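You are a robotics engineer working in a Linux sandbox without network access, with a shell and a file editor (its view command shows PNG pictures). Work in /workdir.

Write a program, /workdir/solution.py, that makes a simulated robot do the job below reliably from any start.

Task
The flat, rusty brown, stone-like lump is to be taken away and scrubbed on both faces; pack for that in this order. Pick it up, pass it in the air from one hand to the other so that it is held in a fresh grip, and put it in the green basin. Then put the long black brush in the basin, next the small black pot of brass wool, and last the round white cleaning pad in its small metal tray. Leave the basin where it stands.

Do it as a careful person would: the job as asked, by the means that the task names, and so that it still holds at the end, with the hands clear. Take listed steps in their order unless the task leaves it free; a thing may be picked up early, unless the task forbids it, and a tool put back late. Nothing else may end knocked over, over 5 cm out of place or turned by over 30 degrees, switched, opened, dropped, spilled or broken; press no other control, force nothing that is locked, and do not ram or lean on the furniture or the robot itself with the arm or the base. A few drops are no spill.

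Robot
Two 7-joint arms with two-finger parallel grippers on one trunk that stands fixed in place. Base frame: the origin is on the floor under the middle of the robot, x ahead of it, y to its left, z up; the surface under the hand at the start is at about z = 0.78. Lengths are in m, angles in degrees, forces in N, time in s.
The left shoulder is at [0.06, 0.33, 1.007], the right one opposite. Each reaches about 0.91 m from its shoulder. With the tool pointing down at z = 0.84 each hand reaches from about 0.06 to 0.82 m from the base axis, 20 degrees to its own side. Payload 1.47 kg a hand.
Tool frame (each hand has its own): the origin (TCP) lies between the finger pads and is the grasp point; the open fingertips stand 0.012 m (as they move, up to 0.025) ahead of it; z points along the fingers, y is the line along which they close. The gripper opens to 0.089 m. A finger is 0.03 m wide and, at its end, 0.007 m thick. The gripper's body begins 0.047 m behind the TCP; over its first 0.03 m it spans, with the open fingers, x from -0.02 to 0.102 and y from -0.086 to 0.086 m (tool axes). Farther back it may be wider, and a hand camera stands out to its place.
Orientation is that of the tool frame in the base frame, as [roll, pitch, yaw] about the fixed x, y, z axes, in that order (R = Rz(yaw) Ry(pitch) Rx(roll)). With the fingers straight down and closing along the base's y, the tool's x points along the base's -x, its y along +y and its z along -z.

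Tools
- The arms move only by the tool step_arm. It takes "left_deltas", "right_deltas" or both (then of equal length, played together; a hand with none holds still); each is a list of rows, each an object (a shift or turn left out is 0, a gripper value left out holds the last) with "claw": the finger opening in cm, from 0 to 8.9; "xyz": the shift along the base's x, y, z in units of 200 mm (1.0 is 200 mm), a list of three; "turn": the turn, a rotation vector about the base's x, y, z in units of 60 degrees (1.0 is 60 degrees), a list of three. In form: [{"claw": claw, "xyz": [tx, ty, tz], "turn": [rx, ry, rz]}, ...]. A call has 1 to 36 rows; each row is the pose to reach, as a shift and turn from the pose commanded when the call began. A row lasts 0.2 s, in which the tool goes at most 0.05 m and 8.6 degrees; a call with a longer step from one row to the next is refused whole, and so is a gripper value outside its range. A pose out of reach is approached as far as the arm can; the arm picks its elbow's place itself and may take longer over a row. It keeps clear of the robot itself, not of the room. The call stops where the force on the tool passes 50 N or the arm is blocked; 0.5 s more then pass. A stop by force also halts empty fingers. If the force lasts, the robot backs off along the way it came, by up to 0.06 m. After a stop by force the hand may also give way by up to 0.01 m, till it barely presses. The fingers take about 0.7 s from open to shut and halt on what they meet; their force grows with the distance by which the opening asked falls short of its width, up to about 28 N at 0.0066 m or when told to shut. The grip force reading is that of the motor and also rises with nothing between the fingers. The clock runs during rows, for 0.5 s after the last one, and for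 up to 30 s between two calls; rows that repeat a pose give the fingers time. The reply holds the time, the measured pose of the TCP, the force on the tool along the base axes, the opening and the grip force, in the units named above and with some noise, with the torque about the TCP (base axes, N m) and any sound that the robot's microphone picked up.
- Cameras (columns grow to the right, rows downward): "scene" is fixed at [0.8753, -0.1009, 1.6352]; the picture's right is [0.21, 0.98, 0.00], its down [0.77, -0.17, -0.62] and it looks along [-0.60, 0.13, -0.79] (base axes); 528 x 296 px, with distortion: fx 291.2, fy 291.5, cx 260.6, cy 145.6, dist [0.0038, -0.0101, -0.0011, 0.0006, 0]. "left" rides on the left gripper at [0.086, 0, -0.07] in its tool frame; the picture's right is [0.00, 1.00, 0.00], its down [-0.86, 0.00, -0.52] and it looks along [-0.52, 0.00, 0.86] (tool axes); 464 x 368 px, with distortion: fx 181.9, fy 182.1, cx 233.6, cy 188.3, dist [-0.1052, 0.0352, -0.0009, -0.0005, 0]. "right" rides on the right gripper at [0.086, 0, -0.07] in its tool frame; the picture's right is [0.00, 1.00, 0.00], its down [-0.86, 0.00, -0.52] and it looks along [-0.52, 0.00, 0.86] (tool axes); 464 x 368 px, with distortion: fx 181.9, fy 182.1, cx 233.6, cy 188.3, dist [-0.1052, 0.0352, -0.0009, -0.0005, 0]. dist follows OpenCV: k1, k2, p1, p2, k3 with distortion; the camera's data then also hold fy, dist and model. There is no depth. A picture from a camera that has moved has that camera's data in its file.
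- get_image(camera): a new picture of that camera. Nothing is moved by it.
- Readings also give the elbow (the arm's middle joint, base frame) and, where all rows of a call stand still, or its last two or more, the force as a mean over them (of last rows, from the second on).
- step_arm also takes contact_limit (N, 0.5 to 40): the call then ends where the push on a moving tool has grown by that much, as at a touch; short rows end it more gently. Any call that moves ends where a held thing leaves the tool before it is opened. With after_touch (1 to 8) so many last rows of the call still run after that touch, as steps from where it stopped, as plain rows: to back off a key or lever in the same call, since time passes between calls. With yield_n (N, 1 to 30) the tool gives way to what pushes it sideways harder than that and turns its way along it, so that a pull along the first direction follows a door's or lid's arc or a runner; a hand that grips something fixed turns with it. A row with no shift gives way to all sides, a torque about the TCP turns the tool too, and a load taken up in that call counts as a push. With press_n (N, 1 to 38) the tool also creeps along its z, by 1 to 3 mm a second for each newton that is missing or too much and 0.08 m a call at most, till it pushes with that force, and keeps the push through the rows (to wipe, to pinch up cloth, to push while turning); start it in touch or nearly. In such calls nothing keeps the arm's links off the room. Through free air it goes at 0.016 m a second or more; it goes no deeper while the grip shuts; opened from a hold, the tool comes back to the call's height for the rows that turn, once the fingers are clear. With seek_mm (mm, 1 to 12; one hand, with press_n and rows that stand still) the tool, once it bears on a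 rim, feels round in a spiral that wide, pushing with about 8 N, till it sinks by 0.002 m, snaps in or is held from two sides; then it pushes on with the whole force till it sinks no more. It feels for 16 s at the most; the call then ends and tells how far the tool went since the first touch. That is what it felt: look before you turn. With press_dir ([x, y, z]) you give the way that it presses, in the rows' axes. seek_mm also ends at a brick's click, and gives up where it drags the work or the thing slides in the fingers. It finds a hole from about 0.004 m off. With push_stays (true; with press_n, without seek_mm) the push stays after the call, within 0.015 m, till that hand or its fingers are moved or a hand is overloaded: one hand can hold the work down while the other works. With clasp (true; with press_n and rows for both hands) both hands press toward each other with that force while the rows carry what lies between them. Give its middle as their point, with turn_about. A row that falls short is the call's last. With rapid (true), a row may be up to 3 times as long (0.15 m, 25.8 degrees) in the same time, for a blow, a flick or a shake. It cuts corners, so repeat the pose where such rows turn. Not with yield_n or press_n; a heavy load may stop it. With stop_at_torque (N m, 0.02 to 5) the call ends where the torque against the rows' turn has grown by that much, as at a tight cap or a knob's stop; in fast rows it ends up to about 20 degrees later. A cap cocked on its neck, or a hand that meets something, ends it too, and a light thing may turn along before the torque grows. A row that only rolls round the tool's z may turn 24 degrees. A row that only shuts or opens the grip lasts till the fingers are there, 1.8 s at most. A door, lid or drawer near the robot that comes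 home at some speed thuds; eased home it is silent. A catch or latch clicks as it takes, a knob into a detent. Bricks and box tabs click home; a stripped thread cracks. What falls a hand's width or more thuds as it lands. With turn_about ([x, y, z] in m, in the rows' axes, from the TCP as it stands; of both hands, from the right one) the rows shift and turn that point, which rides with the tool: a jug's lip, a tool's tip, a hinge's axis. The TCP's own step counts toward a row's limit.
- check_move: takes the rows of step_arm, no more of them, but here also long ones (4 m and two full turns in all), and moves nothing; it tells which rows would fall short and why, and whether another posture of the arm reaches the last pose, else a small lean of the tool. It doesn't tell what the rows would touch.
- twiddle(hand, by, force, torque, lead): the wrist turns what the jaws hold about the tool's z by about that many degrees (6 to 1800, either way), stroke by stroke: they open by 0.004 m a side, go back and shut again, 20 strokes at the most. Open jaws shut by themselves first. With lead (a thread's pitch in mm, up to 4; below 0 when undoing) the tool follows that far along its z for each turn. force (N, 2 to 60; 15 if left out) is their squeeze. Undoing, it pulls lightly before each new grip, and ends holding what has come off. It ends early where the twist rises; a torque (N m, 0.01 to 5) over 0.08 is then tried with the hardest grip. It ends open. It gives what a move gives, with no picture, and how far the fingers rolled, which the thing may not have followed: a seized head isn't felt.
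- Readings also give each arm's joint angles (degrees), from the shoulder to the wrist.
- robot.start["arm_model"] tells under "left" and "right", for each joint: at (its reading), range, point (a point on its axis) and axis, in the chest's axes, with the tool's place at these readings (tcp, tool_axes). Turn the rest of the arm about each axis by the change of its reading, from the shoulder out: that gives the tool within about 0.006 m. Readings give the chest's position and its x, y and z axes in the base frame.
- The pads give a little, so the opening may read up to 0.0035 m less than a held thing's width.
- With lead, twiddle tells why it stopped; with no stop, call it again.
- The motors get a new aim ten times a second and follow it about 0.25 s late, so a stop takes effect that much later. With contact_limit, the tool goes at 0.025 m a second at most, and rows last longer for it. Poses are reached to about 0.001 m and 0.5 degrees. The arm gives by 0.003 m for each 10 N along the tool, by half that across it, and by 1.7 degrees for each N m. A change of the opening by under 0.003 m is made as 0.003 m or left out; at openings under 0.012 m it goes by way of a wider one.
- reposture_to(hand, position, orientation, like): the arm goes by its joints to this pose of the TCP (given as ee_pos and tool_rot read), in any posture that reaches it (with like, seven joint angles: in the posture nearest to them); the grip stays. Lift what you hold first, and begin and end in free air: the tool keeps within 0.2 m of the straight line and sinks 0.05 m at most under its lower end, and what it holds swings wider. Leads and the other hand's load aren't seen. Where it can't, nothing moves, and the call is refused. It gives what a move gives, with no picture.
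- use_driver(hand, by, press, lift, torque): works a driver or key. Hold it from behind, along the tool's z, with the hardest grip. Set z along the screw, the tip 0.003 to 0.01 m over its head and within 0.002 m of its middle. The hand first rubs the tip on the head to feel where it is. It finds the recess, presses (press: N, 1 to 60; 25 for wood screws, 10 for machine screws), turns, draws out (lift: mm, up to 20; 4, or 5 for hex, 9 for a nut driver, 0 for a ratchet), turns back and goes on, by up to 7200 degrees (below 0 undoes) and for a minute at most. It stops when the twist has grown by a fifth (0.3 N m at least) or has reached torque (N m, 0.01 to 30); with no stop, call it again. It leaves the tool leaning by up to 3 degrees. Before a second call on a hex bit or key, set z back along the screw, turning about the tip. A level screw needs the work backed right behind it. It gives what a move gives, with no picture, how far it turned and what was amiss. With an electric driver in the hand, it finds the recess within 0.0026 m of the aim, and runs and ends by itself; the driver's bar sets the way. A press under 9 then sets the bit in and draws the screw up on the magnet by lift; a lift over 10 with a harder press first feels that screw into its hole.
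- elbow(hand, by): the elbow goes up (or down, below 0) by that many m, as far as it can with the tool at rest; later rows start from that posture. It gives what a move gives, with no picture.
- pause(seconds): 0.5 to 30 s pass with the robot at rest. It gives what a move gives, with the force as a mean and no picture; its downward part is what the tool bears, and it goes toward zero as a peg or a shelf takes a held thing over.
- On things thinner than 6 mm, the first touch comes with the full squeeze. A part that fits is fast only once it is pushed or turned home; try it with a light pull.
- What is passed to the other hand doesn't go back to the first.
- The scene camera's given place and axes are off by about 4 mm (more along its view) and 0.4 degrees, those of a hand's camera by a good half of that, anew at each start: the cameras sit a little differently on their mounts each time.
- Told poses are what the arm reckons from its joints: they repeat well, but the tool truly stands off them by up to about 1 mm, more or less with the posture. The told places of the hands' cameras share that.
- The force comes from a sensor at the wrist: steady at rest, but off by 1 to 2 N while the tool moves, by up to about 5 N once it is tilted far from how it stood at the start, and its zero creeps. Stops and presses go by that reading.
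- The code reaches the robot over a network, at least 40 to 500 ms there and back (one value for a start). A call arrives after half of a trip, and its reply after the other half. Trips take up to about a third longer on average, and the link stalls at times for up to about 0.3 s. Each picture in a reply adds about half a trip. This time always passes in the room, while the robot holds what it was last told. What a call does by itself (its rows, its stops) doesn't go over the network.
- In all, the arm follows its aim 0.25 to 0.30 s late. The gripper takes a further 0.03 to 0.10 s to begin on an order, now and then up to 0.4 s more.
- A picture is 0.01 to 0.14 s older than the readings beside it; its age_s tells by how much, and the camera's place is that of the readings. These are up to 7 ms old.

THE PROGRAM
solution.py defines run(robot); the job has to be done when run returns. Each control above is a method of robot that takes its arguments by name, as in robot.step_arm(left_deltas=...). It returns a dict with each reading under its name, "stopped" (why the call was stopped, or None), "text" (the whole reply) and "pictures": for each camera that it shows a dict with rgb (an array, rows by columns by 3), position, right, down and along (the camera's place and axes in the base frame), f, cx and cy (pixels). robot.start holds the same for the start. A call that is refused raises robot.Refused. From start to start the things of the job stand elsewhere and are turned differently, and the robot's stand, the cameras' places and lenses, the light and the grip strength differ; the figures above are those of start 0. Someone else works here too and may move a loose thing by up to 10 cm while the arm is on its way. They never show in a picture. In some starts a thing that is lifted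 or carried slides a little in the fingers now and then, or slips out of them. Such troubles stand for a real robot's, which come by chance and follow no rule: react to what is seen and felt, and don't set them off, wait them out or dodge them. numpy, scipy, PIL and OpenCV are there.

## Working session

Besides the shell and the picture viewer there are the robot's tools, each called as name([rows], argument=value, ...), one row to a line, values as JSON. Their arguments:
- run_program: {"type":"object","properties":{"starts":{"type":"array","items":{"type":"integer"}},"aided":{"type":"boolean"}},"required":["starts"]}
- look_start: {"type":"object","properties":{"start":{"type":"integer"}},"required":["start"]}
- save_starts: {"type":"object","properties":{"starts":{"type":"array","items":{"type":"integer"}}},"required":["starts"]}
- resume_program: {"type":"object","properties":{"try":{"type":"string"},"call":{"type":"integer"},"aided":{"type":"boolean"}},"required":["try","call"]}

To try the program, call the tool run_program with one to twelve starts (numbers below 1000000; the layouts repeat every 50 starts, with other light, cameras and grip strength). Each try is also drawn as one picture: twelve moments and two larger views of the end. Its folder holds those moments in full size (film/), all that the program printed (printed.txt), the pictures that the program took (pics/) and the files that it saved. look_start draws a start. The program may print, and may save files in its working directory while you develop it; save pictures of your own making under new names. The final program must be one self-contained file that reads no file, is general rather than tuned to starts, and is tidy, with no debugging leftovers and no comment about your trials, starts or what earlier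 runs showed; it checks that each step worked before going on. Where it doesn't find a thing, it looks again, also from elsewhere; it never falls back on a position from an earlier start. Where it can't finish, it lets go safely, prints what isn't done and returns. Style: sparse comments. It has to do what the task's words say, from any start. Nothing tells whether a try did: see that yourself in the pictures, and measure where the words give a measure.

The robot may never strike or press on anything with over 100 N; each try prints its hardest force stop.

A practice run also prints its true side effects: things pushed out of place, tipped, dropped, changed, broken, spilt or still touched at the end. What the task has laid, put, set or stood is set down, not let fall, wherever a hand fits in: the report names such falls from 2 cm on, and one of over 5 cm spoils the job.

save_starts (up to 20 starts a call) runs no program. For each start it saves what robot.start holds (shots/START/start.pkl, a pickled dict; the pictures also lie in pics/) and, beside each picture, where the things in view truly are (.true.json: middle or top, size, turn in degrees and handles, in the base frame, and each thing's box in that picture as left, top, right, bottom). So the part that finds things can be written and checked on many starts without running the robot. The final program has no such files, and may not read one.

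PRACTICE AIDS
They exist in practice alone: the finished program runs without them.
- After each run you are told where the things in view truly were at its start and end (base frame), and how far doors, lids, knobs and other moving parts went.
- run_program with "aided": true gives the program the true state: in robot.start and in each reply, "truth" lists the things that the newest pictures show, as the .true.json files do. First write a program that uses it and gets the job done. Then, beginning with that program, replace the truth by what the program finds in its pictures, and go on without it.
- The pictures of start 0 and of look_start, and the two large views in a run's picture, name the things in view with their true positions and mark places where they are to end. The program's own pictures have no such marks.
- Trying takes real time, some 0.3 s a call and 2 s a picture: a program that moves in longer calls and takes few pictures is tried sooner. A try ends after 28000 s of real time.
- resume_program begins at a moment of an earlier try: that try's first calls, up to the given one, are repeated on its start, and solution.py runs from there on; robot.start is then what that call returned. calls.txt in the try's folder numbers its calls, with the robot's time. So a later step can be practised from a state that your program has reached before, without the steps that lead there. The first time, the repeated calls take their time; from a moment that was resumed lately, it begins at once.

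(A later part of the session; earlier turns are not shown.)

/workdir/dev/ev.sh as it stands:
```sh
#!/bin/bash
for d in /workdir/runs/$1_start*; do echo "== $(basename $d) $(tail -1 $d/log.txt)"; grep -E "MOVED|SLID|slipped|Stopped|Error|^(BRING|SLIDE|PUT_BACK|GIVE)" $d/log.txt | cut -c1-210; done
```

run_program(starts=[411,412,414,415,416,418,420,421,422,423,424,425], aided=true)

```text
start 411: the program ran to its end; ended at 261 s after 114 calls; force stops 0; side effects: none; picture: runs/039_start411/film.png
truly, at the start (base frame, m): rusty scrap iron lump middle [0.428, -0.343, 0.792], turned 67.0 degrees; basin top [0.34, 0.13, 0.784], turned 90.0 degrees; flux brush middle [0.62, -0.015, 0.789], turned 94.0 degrees; brass wool tip cleaner middle [0.54, 0.13, 0.795], turned 90.0 degrees; alcohol pad middle [0.832, 0.157, 0.787], turned -54.0 degrees; insulating tape middle [0.5, -0.165, 0.789], turned 90.0 degrees; lid middle [0.52, -0.07, 0.798], turned 90.0 degrees; basin middle [0.34, 0.13, 0.833], turned 90.0 degrees; rosin tin middle [0.52, -0.07, 0.79], turned 90.0 degrees; tube neck board middle [0.535, -0.281, 0.789], turned 90.0 degrees; solder reel middle [0.566, 0.028, 0.794], turned 70.0 degrees
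truly, at the end (base frame, m): rusty scrap iron lump middle [0.34, 0.077, 0.796], turned 37.0 degrees; basin top [0.34, 0.13, 0.784], turned 90.0 degrees; flux brush middle [0.286, 0.134, 0.793], turned 85.0 degrees; brass wool tip cleaner middle [0.34, 0.179, 0.799], turned 114.0 degrees; alcohol pad middle [0.405, 0.142, 0.791], turned -55.0 degrees; cross screwdriver middle [0.23, -0.45, 0.795], turned 90.0 degrees; soldering station plug middle [0.52, 0.653, 0.88], turned 0.0 degrees; soldering station middle [0.544, 0.38, 0.83], turned 90.0 degrees; soldering station cord middle [0.514, 0.56, 0.794]; anode cap middle [0.545, -0.445, 0.787], turned 90.0 degrees; temperature dial middle [0.618, 0.398, 0.813], turned to 0.0 degrees (shut 0.0, open 270.0); tube neck board middle [0.535, -0.281, 0.789], turned 90.0 degrees; basin middle [0.34, 0.13, 0.833], turned 90.0 degrees
truly, parts that move: temperature dial turns from 0 (shut) to 270 (open) degrees: 0 at the start, 0 to 0 on the way, 0 at the end; soldering station switch turns from -12 (shut) to 12 (open) degrees: -12 at the start, -12 to -12 on the way, -12 at the end
All four things are in the basin.
cpu 9 s pics 25 calls 114

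start 412: the program ran to its end; ended at 255 s after 110 calls; force stops 0; side effects: none; picture: runs/039_start412/film.png
truly, at the start (base frame, m): rusty scrap iron lump middle [0.359, -0.138, 0.792], turned 159.0 degrees; basin top [0.34, 0.18, 0.784], turned 90.0 degrees; flux brush middle [0.62, 0.035, 0.789], turned 94.0 degrees; brass wool tip cleaner middle [0.54, 0.18, 0.795], turned 90.0 degrees; alcohol pad middle [0.625, 0.19, 0.787], turned 90.0 degrees; basin middle [0.34, 0.18, 0.833], turned 90.0 degrees; lid middle [0.52, -0.02, 0.798], turned 90.0 degrees; insulating tape middle [0.5, -0.115, 0.789], turned 90.0 degrees; rosin tin middle [0.52, -0.02, 0.79], turned 90.0 degrees; solder reel middle [0.566, 0.077, 0.794], turned 70.0 degrees; tube neck board middle [0.535, -0.231, 0.789], turned 90.0 degrees
truly, at the end (base frame, m): rusty scrap iron lump middle [0.338, 0.13, 0.796], turned 35.0 degrees; basin top [0.34, 0.18, 0.784], turned 90.0 degrees; flux brush middle [0.287, 0.19, 0.793], turned 82.0 degrees; brass wool tip cleaner middle [0.345, 0.231, 0.799], turned 41.0 degrees; alcohol pad middle [0.413, 0.188, 0.791], turned -18.0 degrees; cross screwdriver middle [0.23, -0.4, 0.795], turned 90.0 degrees; soldering station middle [0.544, 0.43, 0.83], turned 90.0 degrees; soldering station plug middle [0.52, 0.703, 0.88], turned 0.0 degrees; soldering station cord middle [0.514, 0.61, 0.794]; anode cap middle [0.545, -0.395, 0.787], turned 90.0 degrees; basin middle [0.34, 0.18, 0.833], turned 90.0 degrees; temperature dial middle [0.619, 0.448, 0.813], turned to 0.0 degrees (shut 0.0, open 270.0); soldering station switch middle [0.611, 0.394, 0.814], turned to -12.0 degrees (shut -12.0, open 12.0); soldering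 iron middle [0.573, 0.28, 0.825], turned -180.0 degrees; tube neck board middle [0.535, -0.231, 0.789], turned 90.0 degrees
truly, parts that move: temperature dial turns from 0 (shut) to 270 (open) degrees: 0 at the start, 0 to 0 on the way, 0 at the end; soldering station switch turns from -12 (shut) to 12 (open) degrees: -12 at the start, -12 to -12 on the way, -12 at the end
All four things are in the basin.
cpu 9 s pics 24 calls 110

start 414: the program ran to its end; ended at 279 s after 112 calls; force stops 0; side effects: none; picture: runs/039_start414/film.png
truly, at the start (base frame, m): rusty scrap iron lump middle [0.295, -0.17, 0.792], turned -28.0 degrees; basin top [0.34, 0.13, 0.784], turned 90.0 degrees; flux brush middle [0.62, -0.015, 0.789], turned 94.0 degrees; brass wool tip cleaner middle [0.54, 0.13, 0.795], turned 90.0 degrees; alcohol pad middle [0.624, 0.123, 0.787], turned 24.0 degrees; basin middle [0.34, 0.13, 0.833], turned 90.0 degrees; soldering iron middle [0.573, 0.23, 0.825], turned -180.0 degrees; lid middle [0.52, -0.07, 0.798], turned 90.0 degrees; insulating tape middle [0.5, -0.165, 0.789], turned 90.0 degrees; soldering station middle [0.544, 0.38, 0.83], turned 90.0 degrees; rosin tin middle [0.52, -0.07, 0.79], turned 90.0 degrees; soldering iron stand middle [0.58, 0.23, 0.807], turned 90.0 degrees; solder reel middle [0.566, 0.027, 0.794], turned 70.0 degrees
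truly, at the end (base frame, m): rusty scrap iron lump middle [0.345, 0.08, 0.796], turned -143.0 degrees; basin top [0.34, 0.13, 0.784], turned 90.0 degrees; flux brush middle [0.283, 0.134, 0.793], turned 84.0 degrees; brass wool tip cleaner middle [0.339, 0.179, 0.799], turned 65.0 degrees; alcohol pad middle [0.408, 0.146, 0.791], turned -121.0 degrees; cross screwdriver middle [0.23, -0.45, 0.795], turned 90.0 degrees; soldering station plug middle [0.52, 0.653, 0.88], turned 0.0 degrees; soldering station middle [0.544, 0.38, 0.83], turned 90.0 degrees; soldering station cord middle [0.514, 0.56, 0.794]; anode cap middle [0.545, -0.445, 0.787], turned 90.0 degrees; degaussing lead middle [0.599, -0.556, 0.8]; temperature dial middle [0.619, 0.398, 0.813], turned to 0.0 degrees (shut 0.0, open 270.0); tube neck board middle [0.535, -0.281, 0.789], turned 90.0 degrees; soldering station switch middle [0.611, 0.344, 0.814], turned to -12.0 degrees (shut -12.0, open 12.0); basin middle [0.34, 0.13, 0.833], turned 90.0 degrees
truly, parts that move: temperature dial turns from 0 (shut) to 270 (open) degrees: 0 at the start, 0 to 0 on the way, 0 at the end; soldering station switch turns from -12 (shut) to 12 (open) degrees: -12 at the start, -12 to -12 on the way, -12 at the end; lighter lever slides from 0 (shut) to 3 (open) mm: -0 at the start, -0 to -0 on the way, -0 at the end
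All four things are in the basin.
cpu 9 s pics 24 calls 112

start 415: the program ran to its end; ended at 300 s after 119 calls; force stops 0; side effects: none; picture: runs/039_start415/film.png
truly, at the start (base frame, m): rusty scrap iron lump middle [0.234, -0.221, 0.792], turned 132.0 degrees; basin top [0.34, 0.13, 0.784], turned 90.0 degrees; flux brush middle [0.62, -0.015, 0.789], turned 94.0 degrees; brass wool tip cleaner middle [0.54, 0.13, 0.795], turned 90.0 degrees; alcohol pad middle [0.635, 0.138, 0.787], turned -121.0 degrees; basin middle [0.34, 0.13, 0.833], turned 90.0 degrees; soldering iron middle [0.573, 0.23, 0.825], turned -180.0 degrees; soldering station middle [0.544, 0.38, 0.83], turned 90.0 degrees; lid middle [0.52, -0.07, 0.798], turned 90.0 degrees; insulating tape middle [0.5, -0.165, 0.789], turned 90.0 degrees; soldering iron stand middle [0.58, 0.23, 0.807], turned 90.0 degrees; solder reel middle [0.566, 0.027, 0.794], turned 70.0 degrees; rosin tin middle [0.52, -0.07, 0.79], turned 90.0 degrees
truly, at the end (base frame, m): rusty scrap iron lump middle [0.34, 0.076, 0.796], turned 33.0 degrees; basin top [0.34, 0.13, 0.784], turned 90.0 degrees; flux brush middle [0.284, 0.135, 0.793], turned 84.0 degrees; brass wool tip cleaner middle [0.339, 0.178, 0.799], turned 47.0 degrees; alcohol pad middle [0.405, 0.142, 0.791], turned 40.0 degrees; cross screwdriver middle [0.23, -0.45, 0.795], turned 90.0 degrees; soldering station plug middle [0.52, 0.653, 0.88], turned 0.0 degrees; soldering station middle [0.544, 0.38, 0.83], turned 90.0 degrees; soldering station cord middle [0.514, 0.56, 0.794]; anode cap middle [0.545, -0.445, 0.787], turned 90.0 degrees; temperature dial middle [0.619, 0.398, 0.813], turned to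 0.0 degrees (shut 0.0, open 270.0); tube neck board middle [0.535, -0.281, 0.789], turned 90.0 degrees; soldering station switch middle [0.611, 0.344, 0.814], turned to -12.0 degrees (shut -12.0, open 12.0); basin middle [0.34, 0.13, 0.833], turned 90.0 degrees
truly, parts that move: temperature dial turns from 0 (shut) to 270 (open) degrees: 0 at the start, 0 to 0 on the way, 0 at the end; soldering station switch turns from -12 (shut) to 12 (open) degrees: -12 at the start, -12 to -12 on the way, -12 at the end
All four things are in the basin.
cpu 9 s pics 27 calls 119

start 416: the program ran to its end; ended at 280 s after 113 calls; force stops 0; side effects: none; picture: runs/039_start416/film.png
truly, at the start (base frame, m): rusty scrap iron lump middle [0.292, -0.182, 0.792], turned -120.0 degrees; basin top [0.34, 0.18, 0.784], turned 90.0 degrees; flux brush middle [0.62, 0.035, 0.789], turned 94.0 degrees; brass wool tip cleaner middle [0.54, 0.18, 0.795], turned 90.0 degrees; alcohol pad middle [0.65, 0.174, 0.787], turned 128.0 degrees; basin middle [0.34, 0.18, 0.833], turned 90.0 degrees; soldering iron middle [0.573, 0.28, 0.825], turned -180.0 degrees; lid middle [0.52, -0.02, 0.798], turned 90.0 degrees; insulating tape middle [0.5, -0.115, 0.789], turned 90.0 degrees; solder reel middle [0.566, 0.077, 0.794], turned 70.0 degrees; rosin tin middle [0.52, -0.02, 0.79], turned 90.0 degrees; soldering station middle [0.544, 0.43, 0.83], turned 90.0 degrees; soldering iron stand middle [0.58, 0.28, 0.807], turned 90.0 degrees; tube neck board middle [0.535, -0.231, 0.789], turned 90.0 degrees
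truly, at the end (base frame, m): rusty scrap iron lump middle [0.339, 0.129, 0.796], turned 32.0 degrees; basin top [0.34, 0.18, 0.784], turned 90.0 degrees; flux brush middle [0.289, 0.189, 0.793], turned 82.0 degrees; brass wool tip cleaner middle [0.346, 0.23, 0.799], turned 33.0 degrees; alcohol pad middle [0.407, 0.192, 0.791], turned -41.0 degrees; cross screwdriver middle [0.23, -0.4, 0.795], turned 90.0 degrees; soldering station middle [0.544, 0.43, 0.83], turned 90.0 degrees; soldering station plug middle [0.52, 0.703, 0.88], turned 0.0 degrees; soldering station cord middle [0.514, 0.61, 0.794]; anode cap middle [0.545, -0.395, 0.787], turned 90.0 degrees; basin middle [0.34, 0.18, 0.833], turned 90.0 degrees; temperature dial middle [0.619, 0.448, 0.813], turned to 0.0 degrees (shut 0.0, open 270.0); soldering station switch middle [0.611, 0.394, 0.814], turned to -12.0 degrees (shut -12.0, open 12.0); soldering iron middle [0.573, 0.28, 0.825], turned -180.0 degrees; tube neck board middle [0.535, -0.231, 0.789], turned 90.0 degrees
truly, parts that move: temperature dial turns from 0 (shut) to 270 (open) degrees: 0 at the start, 0 to 0 on the way, 0 at the end; soldering station switch turns from -12 (shut) to 12 (open) degrees: -12 at the start, -12 to -12 on the way, -12 at the end
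All four things are in the basin.
cpu 8 s pics 24 calls 113

start 418: the program ran to its end; ended at 311 s after 115 calls; force stops 0; side effects: none; picture: runs/039_start418/film.png
truly, at the start (base frame, m): rusty scrap iron lump middle [0.383, -0.316, 0.792], turned 177.0 degrees; basin top [0.34, 0.13, 0.784], turned 90.0 degrees; flux brush middle [0.62, -0.015, 0.789], turned 94.0 degrees; brass wool tip cleaner middle [0.549, 0.14, 0.795], turned -176.0 degrees; alcohol pad middle [0.649, 0.135, 0.787], turned -128.0 degrees; basin middle [0.34, 0.13, 0.833], turned 90.0 degrees; soldering iron middle [0.573, 0.23, 0.825], turned -180.0 degrees; solder reel middle [0.566, 0.028, 0.794], turned 70.0 degrees; soldering iron stand middle [0.58, 0.23, 0.807], turned 90.0 degrees; soldering station middle [0.544, 0.38, 0.83], turned 90.0 degrees; lid middle [0.52, -0.07, 0.798], turned 90.0 degrees; insulating tape middle [0.5, -0.165, 0.789], turned 90.0 degrees; rosin tin middle [0.52, -0.07, 0.79], turned 90.0 degrees; soldering station switch middle [0.611, 0.344, 0.814], turned to -12.0 degrees (shut -12.0, open 12.0)
truly, at the end (base frame, m): rusty scrap iron lump middle [0.342, 0.082, 0.796], turned 36.0 degrees; basin top [0.34, 0.13, 0.784], turned 90.0 degrees; flux brush middle [0.287, 0.135, 0.793], turned 85.0 degrees; brass wool tip cleaner middle [0.347, 0.181, 0.799], turned 139.0 degrees; alcohol pad middle [0.41, 0.143, 0.791], turned 86.0 degrees; cross screwdriver middle [0.23, -0.45, 0.795], turned 90.0 degrees; soldering station plug middle [0.52, 0.653, 0.88], turned 0.0 degrees; soldering station middle [0.544, 0.38, 0.83], turned 90.0 degrees; soldering station cord middle [0.514, 0.56, 0.794]; anode cap middle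 [0.545, -0.445, 0.787], turned 90.0 degrees; degaussing lead middle [0.599, -0.556, 0.8]; temperature dial middle [0.618, 0.398, 0.813], turned to 0.0 degrees (shut 0.0, open 270.0); tube screw middle [0.571, -0.682, 0.837], turned 99.0 degrees; tube neck board middle [0.535, -0.281, 0.789], turned 90.0 degrees; soldering station switch middle [0.611, 0.344, 0.814], turned to -12.0 degrees (shut -12.0, open 12.0); basin middle [0.34, 0.13, 0.833], turned 90.0 degrees
truly, parts that move: soldering station switch turns from -12 (shut) to 12 (open) degrees: -12 at the start, -12 to -12 on the way, -12 at the end; temperature dial turns from 0 (shut) to 270 (open) degrees: 0 at the start, 0 to 0 on the way, 0 at the end
All four things are in the basin.
cpu 9 s pics 25 calls 115

start 420: the program ran to its end; ended at 287 s after 110 calls; force stops 0; side effects: none; picture: runs/039_start420/film.png
truly, at the start (base frame, m): rusty scrap iron lump middle [0.258, -0.075, 0.792], turned 159.0 degrees; basin top [0.34, 0.18, 0.784], turned 90.0 degrees; flux brush middle [0.632, 0.02, 0.789], turned 89.0 degrees; brass wool tip cleaner middle [0.54, 0.18, 0.795], turned 90.0 degrees; alcohol pad middle [0.659, 0.184, 0.787], turned -111.0 degrees; lid middle [0.52, -0.02, 0.798], turned 90.0 degrees; basin middle [0.34, 0.18, 0.833], turned 90.0 degrees; insulating tape middle [0.5, -0.115, 0.789], turned 90.0 degrees; rosin tin middle [0.52, -0.02, 0.79], turned 90.0 degrees; solder reel middle [0.566, 0.078, 0.794], turned 70.0 degrees; tube neck board middle [0.535, -0.231, 0.789], turned 90.0 degrees; soldering station middle [0.544, 0.43, 0.83], turned 90.0 degrees; soldering iron middle [0.573, 0.28, 0.825], turned -180.0 degrees; thick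 cable offcut middle [0.678, -0.092, 0.784]; capacitor discharger middle [0.677, 0.031, 0.787], turned 102.0 degrees; soldering iron stand middle [0.58, 0.28, 0.807], turned 90.0 degrees
truly, at the end (base frame, m): rusty scrap iron lump middle [0.339, 0.128, 0.796], turned 31.0 degrees; basin top [0.34, 0.18, 0.784], turned 90.0 degrees; flux brush middle [0.287, 0.188, 0.793], turned 82.0 degrees; brass wool tip cleaner middle [0.341, 0.228, 0.799], turned 62.0 degrees; alcohol pad middle [0.407, 0.192, 0.791], turned 111.0 degrees; cross screwdriver middle [0.23, -0.4, 0.795], turned 90.0 degrees; soldering station middle [0.544, 0.43, 0.83], turned 90.0 degrees; soldering station plug middle [0.52, 0.703, 0.88], turned 0.0 degrees; soldering station cord middle [0.514, 0.61, 0.794]; anode cap middle [0.545, -0.395, 0.787], turned 90.0 degrees; basin middle [0.34, 0.18, 0.833], turned 90.0 degrees; degaussing lead middle [0.599, -0.506, 0.8]; temperature dial middle [0.618, 0.448, 0.813], turned to 0.0 degrees (shut 0.0, open 270.0); soldering station switch middle [0.611, 0.394, 0.814], turned to -12.0 degrees (shut -12.0, open 12.0); soldering iron middle [0.573, 0.28, 0.825], turned -180.0 degrees; tube neck board middle [0.535, -0.231, 0.789], turned 90.0 degrees
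truly, parts that move: soldering station switch turns from -12 (shut) to 12 (open) degrees: -12 at the start, -12 to -12 on the way, -12 at the end; temperature dial turns from 0 (shut) to 270 (open) degrees: 0 at the start, 0 to 0 on the way, 0 at the end; lighter lever slides from 0 (shut) to 3 (open) mm: -0 at the start, -0 to -0 on the way, -0 at the end
All four things are in the basin.
cpu 8 s pics 24 calls 110

start 421: the program ran to its end; ended at 274 s after 111 calls; force stops 0; side effects: none; picture: runs/039_start421/film.png
truly, at the start (base frame, m): rusty scrap iron lump middle [0.245, -0.288, 0.792], turned 86.0 degrees; basin top [0.34, 0.13, 0.784], turned 90.0 degrees; flux brush middle [0.62, -0.015, 0.789], turned 94.0 degrees; brass wool tip cleaner middle [0.54, 0.13, 0.795], turned 90.0 degrees; alcohol pad middle [0.625, 0.14, 0.787], turned 90.0 degrees; basin middle [0.34, 0.13, 0.833], turned 90.0 degrees; insulating tape middle [0.5, -0.165, 0.789], turned 90.0 degrees; lid middle [0.52, -0.07, 0.798], turned 90.0 degrees; soldering iron middle [0.573, 0.23, 0.825], turned -180.0 degrees; rosin tin middle [0.52, -0.07, 0.79], turned 90.0 degrees; soldering station middle [0.544, 0.38, 0.83], turned 90.0 degrees; soldering iron stand middle [0.58, 0.23, 0.807], turned 90.0 degrees; tube neck board middle [0.535, -0.281, 0.789], turned 90.0 degrees; solder reel middle [0.566, 0.027, 0.794], turned 70.0 degrees; soldering station switch middle [0.611, 0.344, 0.814], turned to -12.0 degrees (shut -12.0, open 12.0)
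truly, at the end (base frame, m): rusty scrap iron lump middle [0.34, 0.078, 0.796], turned 30.0 degrees; basin top [0.34, 0.13, 0.784], turned 90.0 degrees; flux brush middle [0.292, 0.138, 0.793], turned 74.0 degrees; brass wool tip cleaner middle [0.355, 0.171, 0.799], turned 26.0 degrees; alcohol pad middle [0.409, 0.129, 0.791], turned -35.0 degrees; cross screwdriver middle [0.23, -0.45, 0.795], turned 90.0 degrees; soldering station plug middle [0.52, 0.653, 0.88], turned 0.0 degrees; soldering station middle [0.544, 0.38, 0.83], turned 90.0 degrees; soldering station cord middle [0.514, 0.56, 0.794]; anode cap middle [0.545, -0.445, 0.787], turned 90.0 degrees; temperature dial middle [0.619, 0.398, 0.813], turned to 0.0 degrees (shut 0.0, open 270.0); tube neck board middle [0.535, -0.281, 0.789], turned 90.0 degrees; soldering station switch middle [0.611, 0.344, 0.814], turned to -12.0 degrees (shut -12.0, open 12.0); basin middle [0.34, 0.13, 0.833], turned 90.0 degrees
truly, parts that move: soldering station switch turns from -12 (shut) to 12 (open) degrees: -12 at the start, -12 to -12 on the way, -12 at the end; temperature dial turns from 0 (shut) to 270 (open) degrees: 0 at the start, 0 to 0 on the way, 0 at the end
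All four things are in the basin.
cpu 9 s pics 24 calls 111

start 422: the program ran to its end; ended at 386 s after 175 calls; force stops 0; side effects: none; picture: runs/039_start422/film.png
truly, at the start (base frame, m): rusty scrap iron lump middle [0.323, -0.055, 0.792], turned -126.0 degrees; basin top [0.34, 0.18, 0.784], turned 90.0 degrees; flux brush middle [0.62, 0.035, 0.789], turned 94.0 degrees; brass wool tip cleaner middle [0.622, 0.184, 0.795], turned 37.0 degrees; alcohol pad middle [0.827, 0.182, 0.787], turned 123.0 degrees; basin middle [0.34, 0.18, 0.833], turned 90.0 degrees; lid middle [0.52, -0.02, 0.798], turned 90.0 degrees; insulating tape middle [0.5, -0.115, 0.789], turned 90.0 degrees; rosin tin middle [0.52, -0.02, 0.79], turned 90.0 degrees; soldering station middle [0.544, 0.43, 0.83], turned 90.0 degrees; soldering iron middle [0.573, 0.28, 0.825], turned -180.0 degrees; tube neck board middle [0.535, -0.231, 0.789], turned 90.0 degrees; solder reel middle [0.566, 0.078, 0.794], turned 70.0 degrees; soldering iron stand middle [0.58, 0.28, 0.807], turned 90.0 degrees; soldering station switch middle [0.611, 0.394, 0.814], turned to -12.0 degrees (shut -12.0, open 12.0); temperature dial middle [0.618, 0.448, 0.813], turned to 0.0 degrees (shut 0.0, open 270.0)
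truly, at the end (base frame, m): rusty scrap iron lump middle [0.343, 0.134, 0.796], turned -138.0 degrees; basin top [0.34, 0.18, 0.784], turned 90.0 degrees; flux brush middle [0.29, 0.189, 0.793], turned 82.0 degrees; brass wool tip cleaner middle [0.347, 0.229, 0.799], turned 39.0 degrees; alcohol pad middle [0.404, 0.19, 0.791], turned 134.0 degrees; cross screwdriver middle [0.23, -0.4, 0.795], turned 90.0 degrees; soldering station middle [0.544, 0.43, 0.83], turned 90.0 degrees; soldering station plug middle [0.52, 0.703, 0.88], turned 0.0 degrees; soldering station cord middle [0.514, 0.61, 0.794]; anode cap middle [0.545, -0.395, 0.787], turned 90.0 degrees; tube screw middle [0.571, -0.632, 0.837], turned 99.0 degrees; basin middle [0.34, 0.18, 0.833], turned 90.0 degrees; degaussing lead middle [0.599, -0.506, 0.8]; temperature dial middle [0.618, 0.448, 0.813], turned to 0.0 degrees (shut 0.0, open 270.0); soldering station switch middle [0.611, 0.394, 0.814], turned to -12.0 degrees (shut -12.0, open 12.0); soldering iron middle [0.573, 0.28, 0.825], turned -180.0 degrees
truly, parts that move: soldering station switch turns from -12 (shut) to 12 (open) degrees: -12 at the start, -12 to -12 on the way, -12 at the end; temperature dial turns from 0 (shut) to 270 (open) degrees: 0 at the start, 0 to 0 on the way, 0 at the end; lighter lever slides from 0 (shut) to 3 (open) mm: -0 at the start, -0 to -0 on the way, -0 at the end
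the pot of brass wool slipped from the left hand; fetching it again
the pot of brass wool slipped from the left hand; fetching it again
All four things are in the basin.
cpu 13 s pics 38 calls 175

start 423: the program ran to its end; ended at 278 s after 122 calls; force stops 0; side effects: none; picture: runs/039_start423/film.png
truly, at the start (base frame, m): rusty scrap iron lump middle [0.34, -0.333, 0.792], turned -73.0 degrees; basin top [0.34, 0.08, 0.784], turned 90.0 degrees; flux brush middle [0.62, -0.065, 0.789], turned 94.0 degrees; brass wool tip cleaner middle [0.54, 0.08, 0.795], turned 90.0 degrees; alcohol pad middle [0.658, 0.061, 0.787], turned -64.0 degrees; basin middle [0.34, 0.08, 0.833], turned 90.0 degrees; lid middle [0.52, -0.12, 0.798], turned 90.0 degrees; insulating tape middle [0.5, -0.215, 0.789], turned 90.0 degrees; soldering iron middle [0.573, 0.18, 0.825], turned -180.0 degrees; rosin tin middle [0.52, -0.12, 0.79], turned 90.0 degrees; soldering station middle [0.544, 0.33, 0.83], turned 90.0 degrees; soldering iron stand middle [0.58, 0.18, 0.807], turned 90.0 degrees; tube neck board middle [0.535, -0.331, 0.789], turned 90.0 degrees; solder reel middle [0.566, -0.022, 0.794], turned 70.0 degrees; soldering station switch middle [0.611, 0.294, 0.814], turned to -12.0 degrees (shut -12.0, open 12.0); temperature dial middle [0.618, 0.348, 0.813], turned to 0.0 degrees (shut 0.0, open 270.0)
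truly, at the end (base frame, m): rusty scrap iron lump middle [0.343, 0.03, 0.796], turned -143.0 degrees; basin top [0.34, 0.08, 0.784], turned 90.0 degrees; flux brush middle [0.285, 0.081, 0.793], turned 88.0 degrees; brass wool tip cleaner middle [0.34, 0.128, 0.799], turned -42.0 degrees; alcohol pad middle [0.411, 0.085, 0.791], turned 152.0 degrees; soldering station plug middle [0.52, 0.603, 0.88], turned 0.0 degrees; cross screwdriver middle [0.23, -0.5, 0.795], turned 90.0 degrees; soldering station cord middle [0.514, 0.51, 0.794]; soldering station middle [0.544, 0.33, 0.83], turned 90.0 degrees; anode cap middle [0.545, -0.495, 0.787], turned 90.0 degrees; tube neck board middle [0.535, -0.331, 0.789], turned 90.0 degrees; temperature dial middle [0.618, 0.348, 0.813], turned to 0.0 degrees (shut 0.0, open 270.0); insulating tape middle [0.5, -0.215, 0.789], turned 90.0 degrees; bench power supply plug middle [0.68, 0.603, 0.88], turned 0.0 degrees; soldering station switch middle [0.611, 0.294, 0.814], turned to -12.0 degrees (shut -12.0, open 12.0)
truly, parts that move: soldering station switch turns from -12 (shut) to 12 (open) degrees: -12 at the start, -12 to -12 on the way, -12 at the end; temperature dial turns from 0 (shut) to 270 (open) degrees: 0 at the start, 0 to 0 on the way, 0 at the end
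All four things are in the basin.
cpu 10 s pics 27 calls 122

start 424: the program ran to its end; ended at 394 s after 172 calls; force stops 0; side effects: none; picture: runs/039_start424/film.png
truly, at the start (base frame, m): rusty scrap iron lump middle [0.371, -0.325, 0.792], turned 45.0 degrees; basin top [0.34, 0.13, 0.784], turned 90.0 degrees; flux brush middle [0.62, -0.015, 0.789], turned 94.0 degrees; brass wool tip cleaner middle [0.54, 0.13, 0.795], turned 90.0 degrees; alcohol pad middle [0.652, 0.123, 0.787], turned 97.0 degrees; basin middle [0.34, 0.13, 0.833], turned 90.0 degrees; lid middle [0.52, -0.07, 0.798], turned 90.0 degrees; insulating tape middle [0.5, -0.165, 0.789], turned 90.0 degrees; rosin tin middle [0.52, -0.07, 0.79], turned 90.0 degrees; solder reel middle [0.566, 0.028, 0.794], turned 70.0 degrees; tube neck board middle [0.535, -0.281, 0.789], turned 90.0 degrees; soldering iron middle [0.573, 0.23, 0.825], turned -180.0 degrees; soldering station middle [0.544, 0.38, 0.83], turned 90.0 degrees; soldering iron stand middle [0.58, 0.23, 0.807], turned 90.0 degrees; thick cable offcut middle [0.678, -0.142, 0.784]
truly, at the end (base frame, m): rusty scrap iron lump middle [0.339, 0.075, 0.796], turned 102.0 degrees; basin top [0.34, 0.13, 0.784], turned 90.0 degrees; flux brush middle [0.288, 0.132, 0.793], turned 84.0 degrees; brass wool tip cleaner middle [0.344, 0.176, 0.799], turned 53.0 degrees; alcohol pad middle [0.41, 0.144, 0.791], turned -66.0 degrees; cross screwdriver middle [0.23, -0.45, 0.795], turned 90.0 degrees; soldering station plug middle [0.52, 0.653, 0.88], turned 0.0 degrees; soldering station middle [0.544, 0.38, 0.83], turned 90.0 degrees; soldering station cord middle [0.514, 0.56, 0.794]; anode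 cap middle [0.545, -0.445, 0.787], turned 90.0 degrees; degaussing lead middle [0.599, -0.556, 0.8]; tube screw middle [0.571, -0.682, 0.837], turned 99.0 degrees; temperature dial middle [0.618, 0.398, 0.813], turned to 0.0 degrees (shut 0.0, open 270.0); tube neck board middle [0.535, -0.281, 0.789], turned 90.0 degrees; soldering station switch middle [0.611, 0.344, 0.814], turned to -12.0 degrees (shut -12.0, open 12.0); basin middle [0.34, 0.13, 0.833], turned 90.0 degrees
truly, parts that move: temperature dial turns from 0 (shut) to 270 (open) degrees: 0 at the start, 0 to 0 on the way, 0 at the end; soldering station switch turns from -12 (shut) to 12 (open) degrees: -12 at the start, -12 to -12 on the way, -12 at the end; lighter lever slides from 0 (shut) to 3 (open) mm: -0 at the start, -0 to -0 on the way, -0 at the end
the rusty lump slipped from the right hand; fetching it again
the rusty lump slipped from the right hand; fetching it again
the rusty lump slipped from the left hand; fetching it again
the rusty lump slipped from the left hand; fetching it again
All four things are in the basin.
cpu 14 s pics 36 calls 172

start 425: the program ran to its end; ended at 310 s after 129 calls; force stops 0; side effects: none; picture: runs/039_start425/film.png
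truly, at the start (base frame, m): rusty scrap iron lump middle [0.315, -0.165, 0.792], turned -173.0 degrees; basin top [0.34, 0.08, 0.784], turned 90.0 degrees; flux brush middle [0.62, -0.065, 0.789], turned 94.0 degrees; brass wool tip cleaner middle [0.54, 0.08, 0.795], turned 90.0 degrees; alcohol pad middle [0.625, 0.09, 0.787], turned 90.0 degrees; basin middle [0.34, 0.08, 0.833], turned 90.0 degrees; soldering station middle [0.544, 0.33, 0.83], turned 90.0 degrees; soldering iron middle [0.573, 0.18, 0.825], turned -180.0 degrees; lid middle [0.52, -0.12, 0.798], turned 90.0 degrees; soldering iron stand middle [0.58, 0.18, 0.807], turned 90.0 degrees; insulating tape middle [0.5, -0.215, 0.789], turned 90.0 degrees; rosin tin middle [0.52, -0.12, 0.79], turned 90.0 degrees; soldering station switch middle [0.611, 0.294, 0.814], turned to -12.0 degrees (shut -12.0, open 12.0)
truly, at the end (base frame, m): rusty scrap iron lump middle [0.34, 0.027, 0.796], turned 35.0 degrees; basin top [0.34, 0.08, 0.784], turned 90.0 degrees; flux brush middle [0.292, 0.085, 0.793], turned 78.0 degrees; brass wool tip cleaner middle [0.348, 0.129, 0.799], turned 74.0 degrees; alcohol pad middle [0.408, 0.091, 0.791], turned -42.0 degrees; soldering station plug middle [0.52, 0.603, 0.88], turned 0.0 degrees; cross screwdriver middle [0.23, -0.5, 0.795], turned 90.0 degrees; soldering station cord middle [0.514, 0.51, 0.794]; soldering station middle [0.544, 0.33, 0.83], turned 90.0 degrees; anode cap middle [0.545, -0.495, 0.787], turned 90.0 degrees; tube neck board middle [0.535, -0.331, 0.789], turned 90.0 degrees; degaussing lead middle [0.599, -0.606, 0.8]; temperature dial middle [0.619, 0.348, 0.813], turned to 0.0 degrees (shut 0.0, open 270.0); insulating tape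 middle [0.5, -0.215, 0.789], turned 90.0 degrees; soldering station switch middle [0.611, 0.294, 0.814], turned to -12.0 degrees (shut -12.0, open 12.0); tube screw middle [0.57, -0.732, 0.837], turned 99.0 degrees
truly, parts that move: soldering station switch turns from -12 (shut) to 12 (open) degrees: -12 at the start, -12 to -12 on the way, -12 at the end; temperature dial turns from 0 (shut) to 270 (open) degrees: 0 at the start, 0 to 0 on the way, 0 at the end; lighter lever slides from 0 (shut) to 3 (open) mm: -0 at the start, -0 to -0 on the way, -0 at the end
the rusty lump slipped from the right hand; fetching it again
All four things are in the basin.
cpu 10 s pics 27 calls 129
```

```bash
cd /workdir/dev; ls; wc -l p*.py; ./ev.sh 039 | grep -v "neck board\|battery" | tail -80
```

```text
bak1
bak2
bak3
bak4
bak5
bak6
bak7
bak8
base0.py
brushc.pkl
build.py
common.py
data.py
ed.py
ev.sh
exp1.py
fell.py
fl.sh
grip.py
inlog.py
kin.py
multi.py
o1.txt
o2.txt
old_core.py
old_p4.py
p1_core.py
p2_vision.py
p3_motion.py
p4_job.py
prog.py
reachmap.py
rec.py
seg.sh
t1.py
t10.py
t11.py
t12.py
t13.py
t14.py
t15.py
t16.py
t17.py
t18.py
t2.py
t3.py
t4.py
t5.py
t6.py
t7.py
t8.py
t9.py
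t_cal.py
t_layout.py
t_shape.py
v1.py
v2.py
wrap.py
x_drop.py
x_fall.py
x_flat.py
x_head.py
   333 p1_core.py
   465 p2_vision.py
   220 p3_motion.py
   525 p4_job.py
  1543 prog.py
  3086 total
== 039_start411 cpu 9 s pics 25 calls 114
  SLID call 34 t 73-77 left rusty lump [-0.0, 0.0, 16.0] -> [-0.0, 0.0, 21.0] tilt 14 -> 42 z 0.951 w 0.0235 
== 039_start412 cpu 9 s pics 24 calls 110
== 039_start414 cpu 9 s pics 24 calls 112
  SLID call 60 t 147-152 left black brush [35.0, 0.0, 17.0] -> [36.0, -0.0, 22.0] tilt 0 -> 5 z 0.973 w 0.012 
== 039_start415 cpu 9 s pics 27 calls 119
  SLID call 34 t 80-84 left rusty lump [0.0, 0.0, 15.0] -> [-0.0, -0.0, 18.0] tilt 14 -> 41 z 0.953 w 0.0236 
  SLID call 58 t 142-148 left black brush [35.0, 0.0, 16.0] -> [35.0, 1.0, 24.0] tilt 0 -> 7 z 0.971 w 0.012 
  MOVED call 94 alcohol pad [0.635, 0.138, 0.787] -> [0.558, 0.109, 0.787] d 0.082 yaw -121.0 -> -117.0 tilt 0
== 039_start416 cpu 8 s pics 24 calls 113
== 039_start418 cpu 9 s pics 25 calls 115
== 039_start420 cpu 8 s pics 24 calls 110
== 039_start421 cpu 9 s pics 24 calls 111
  SLID call 59 t 141-147 left black brush [36.0, 0.0, 17.0] -> [36.0, -0.0, 19.0] tilt 0 -> 3 z 0.976 w 0.0119 
== 039_start422 cpu 13 s pics 38 calls 175
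  SLID call 26 t 54-56 right rusty lump [-5.0, 0.0, 13.0] -> [-1.0, 1.0, 17.0] tilt 6 -> 20 z 0.97 w 0.0809 
PUT_BACK rusty lump
the pot of brass wool slipped from the left hand; fetching it again
the pot of brass wool slipped from the left hand; fetching it again
  SLID call 144 t 312-317 left pot of brass wool [-3.0, 1.0, 18.0] -> [-4.0, 0.0, 14.0] tilt 0 -> 2 z 0.921 w 0.0655 
== 039_start423 cpu 10 s pics 27 calls 122
  SLID call 59 t 129-134 left black brush [35.0, 0.0, 17.0] -> [35.0, -0.0, 19.0] tilt 0 -> 2 z 0.976 w 0.012 
  MOVED call 74 brass wool tip cleaner [0.54, 0.08, 0.795] -> [0.505, 0.04, 0.795] d 0.053 yaw 90.0 -> 89.0 tilt 0
== 039_start424 cpu 14 s pics 36 calls 172
the rusty lump slipped from the right hand; fetching it again
the rusty lump slipped from the right hand; fetching it again
  SLID call 63 t 136-138 left rusty lump [-0.0, 1.0, 15.0] -> [35.0, -75.0, 219.0] tilt 14 -> 180 z 0.792 w 0.0 stopped in row 8 (left hand): the held thing left the tool; the commanded pose is now the 
the rusty lump slipped from the left hand; fetching it again
the rusty lump slipped from the left hand; fetching it again
  SLID call 119 t 269-274 left black brush [31.0, -0.0, 17.0] -> [31.0, -0.0, 22.0] tilt 0 -> 5 z 0.973 w 0.012 
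== 039_start425 cpu 10 s pics 27 calls 129
the rusty lump slipped from the right hand; fetching it again
  SLID call 77 t 180-185 left black brush [35.0, 0.0, 16.0] -> [35.0, -0.0, 19.0] tilt 0 -> 2 z 0.977 w 0.0119 
```

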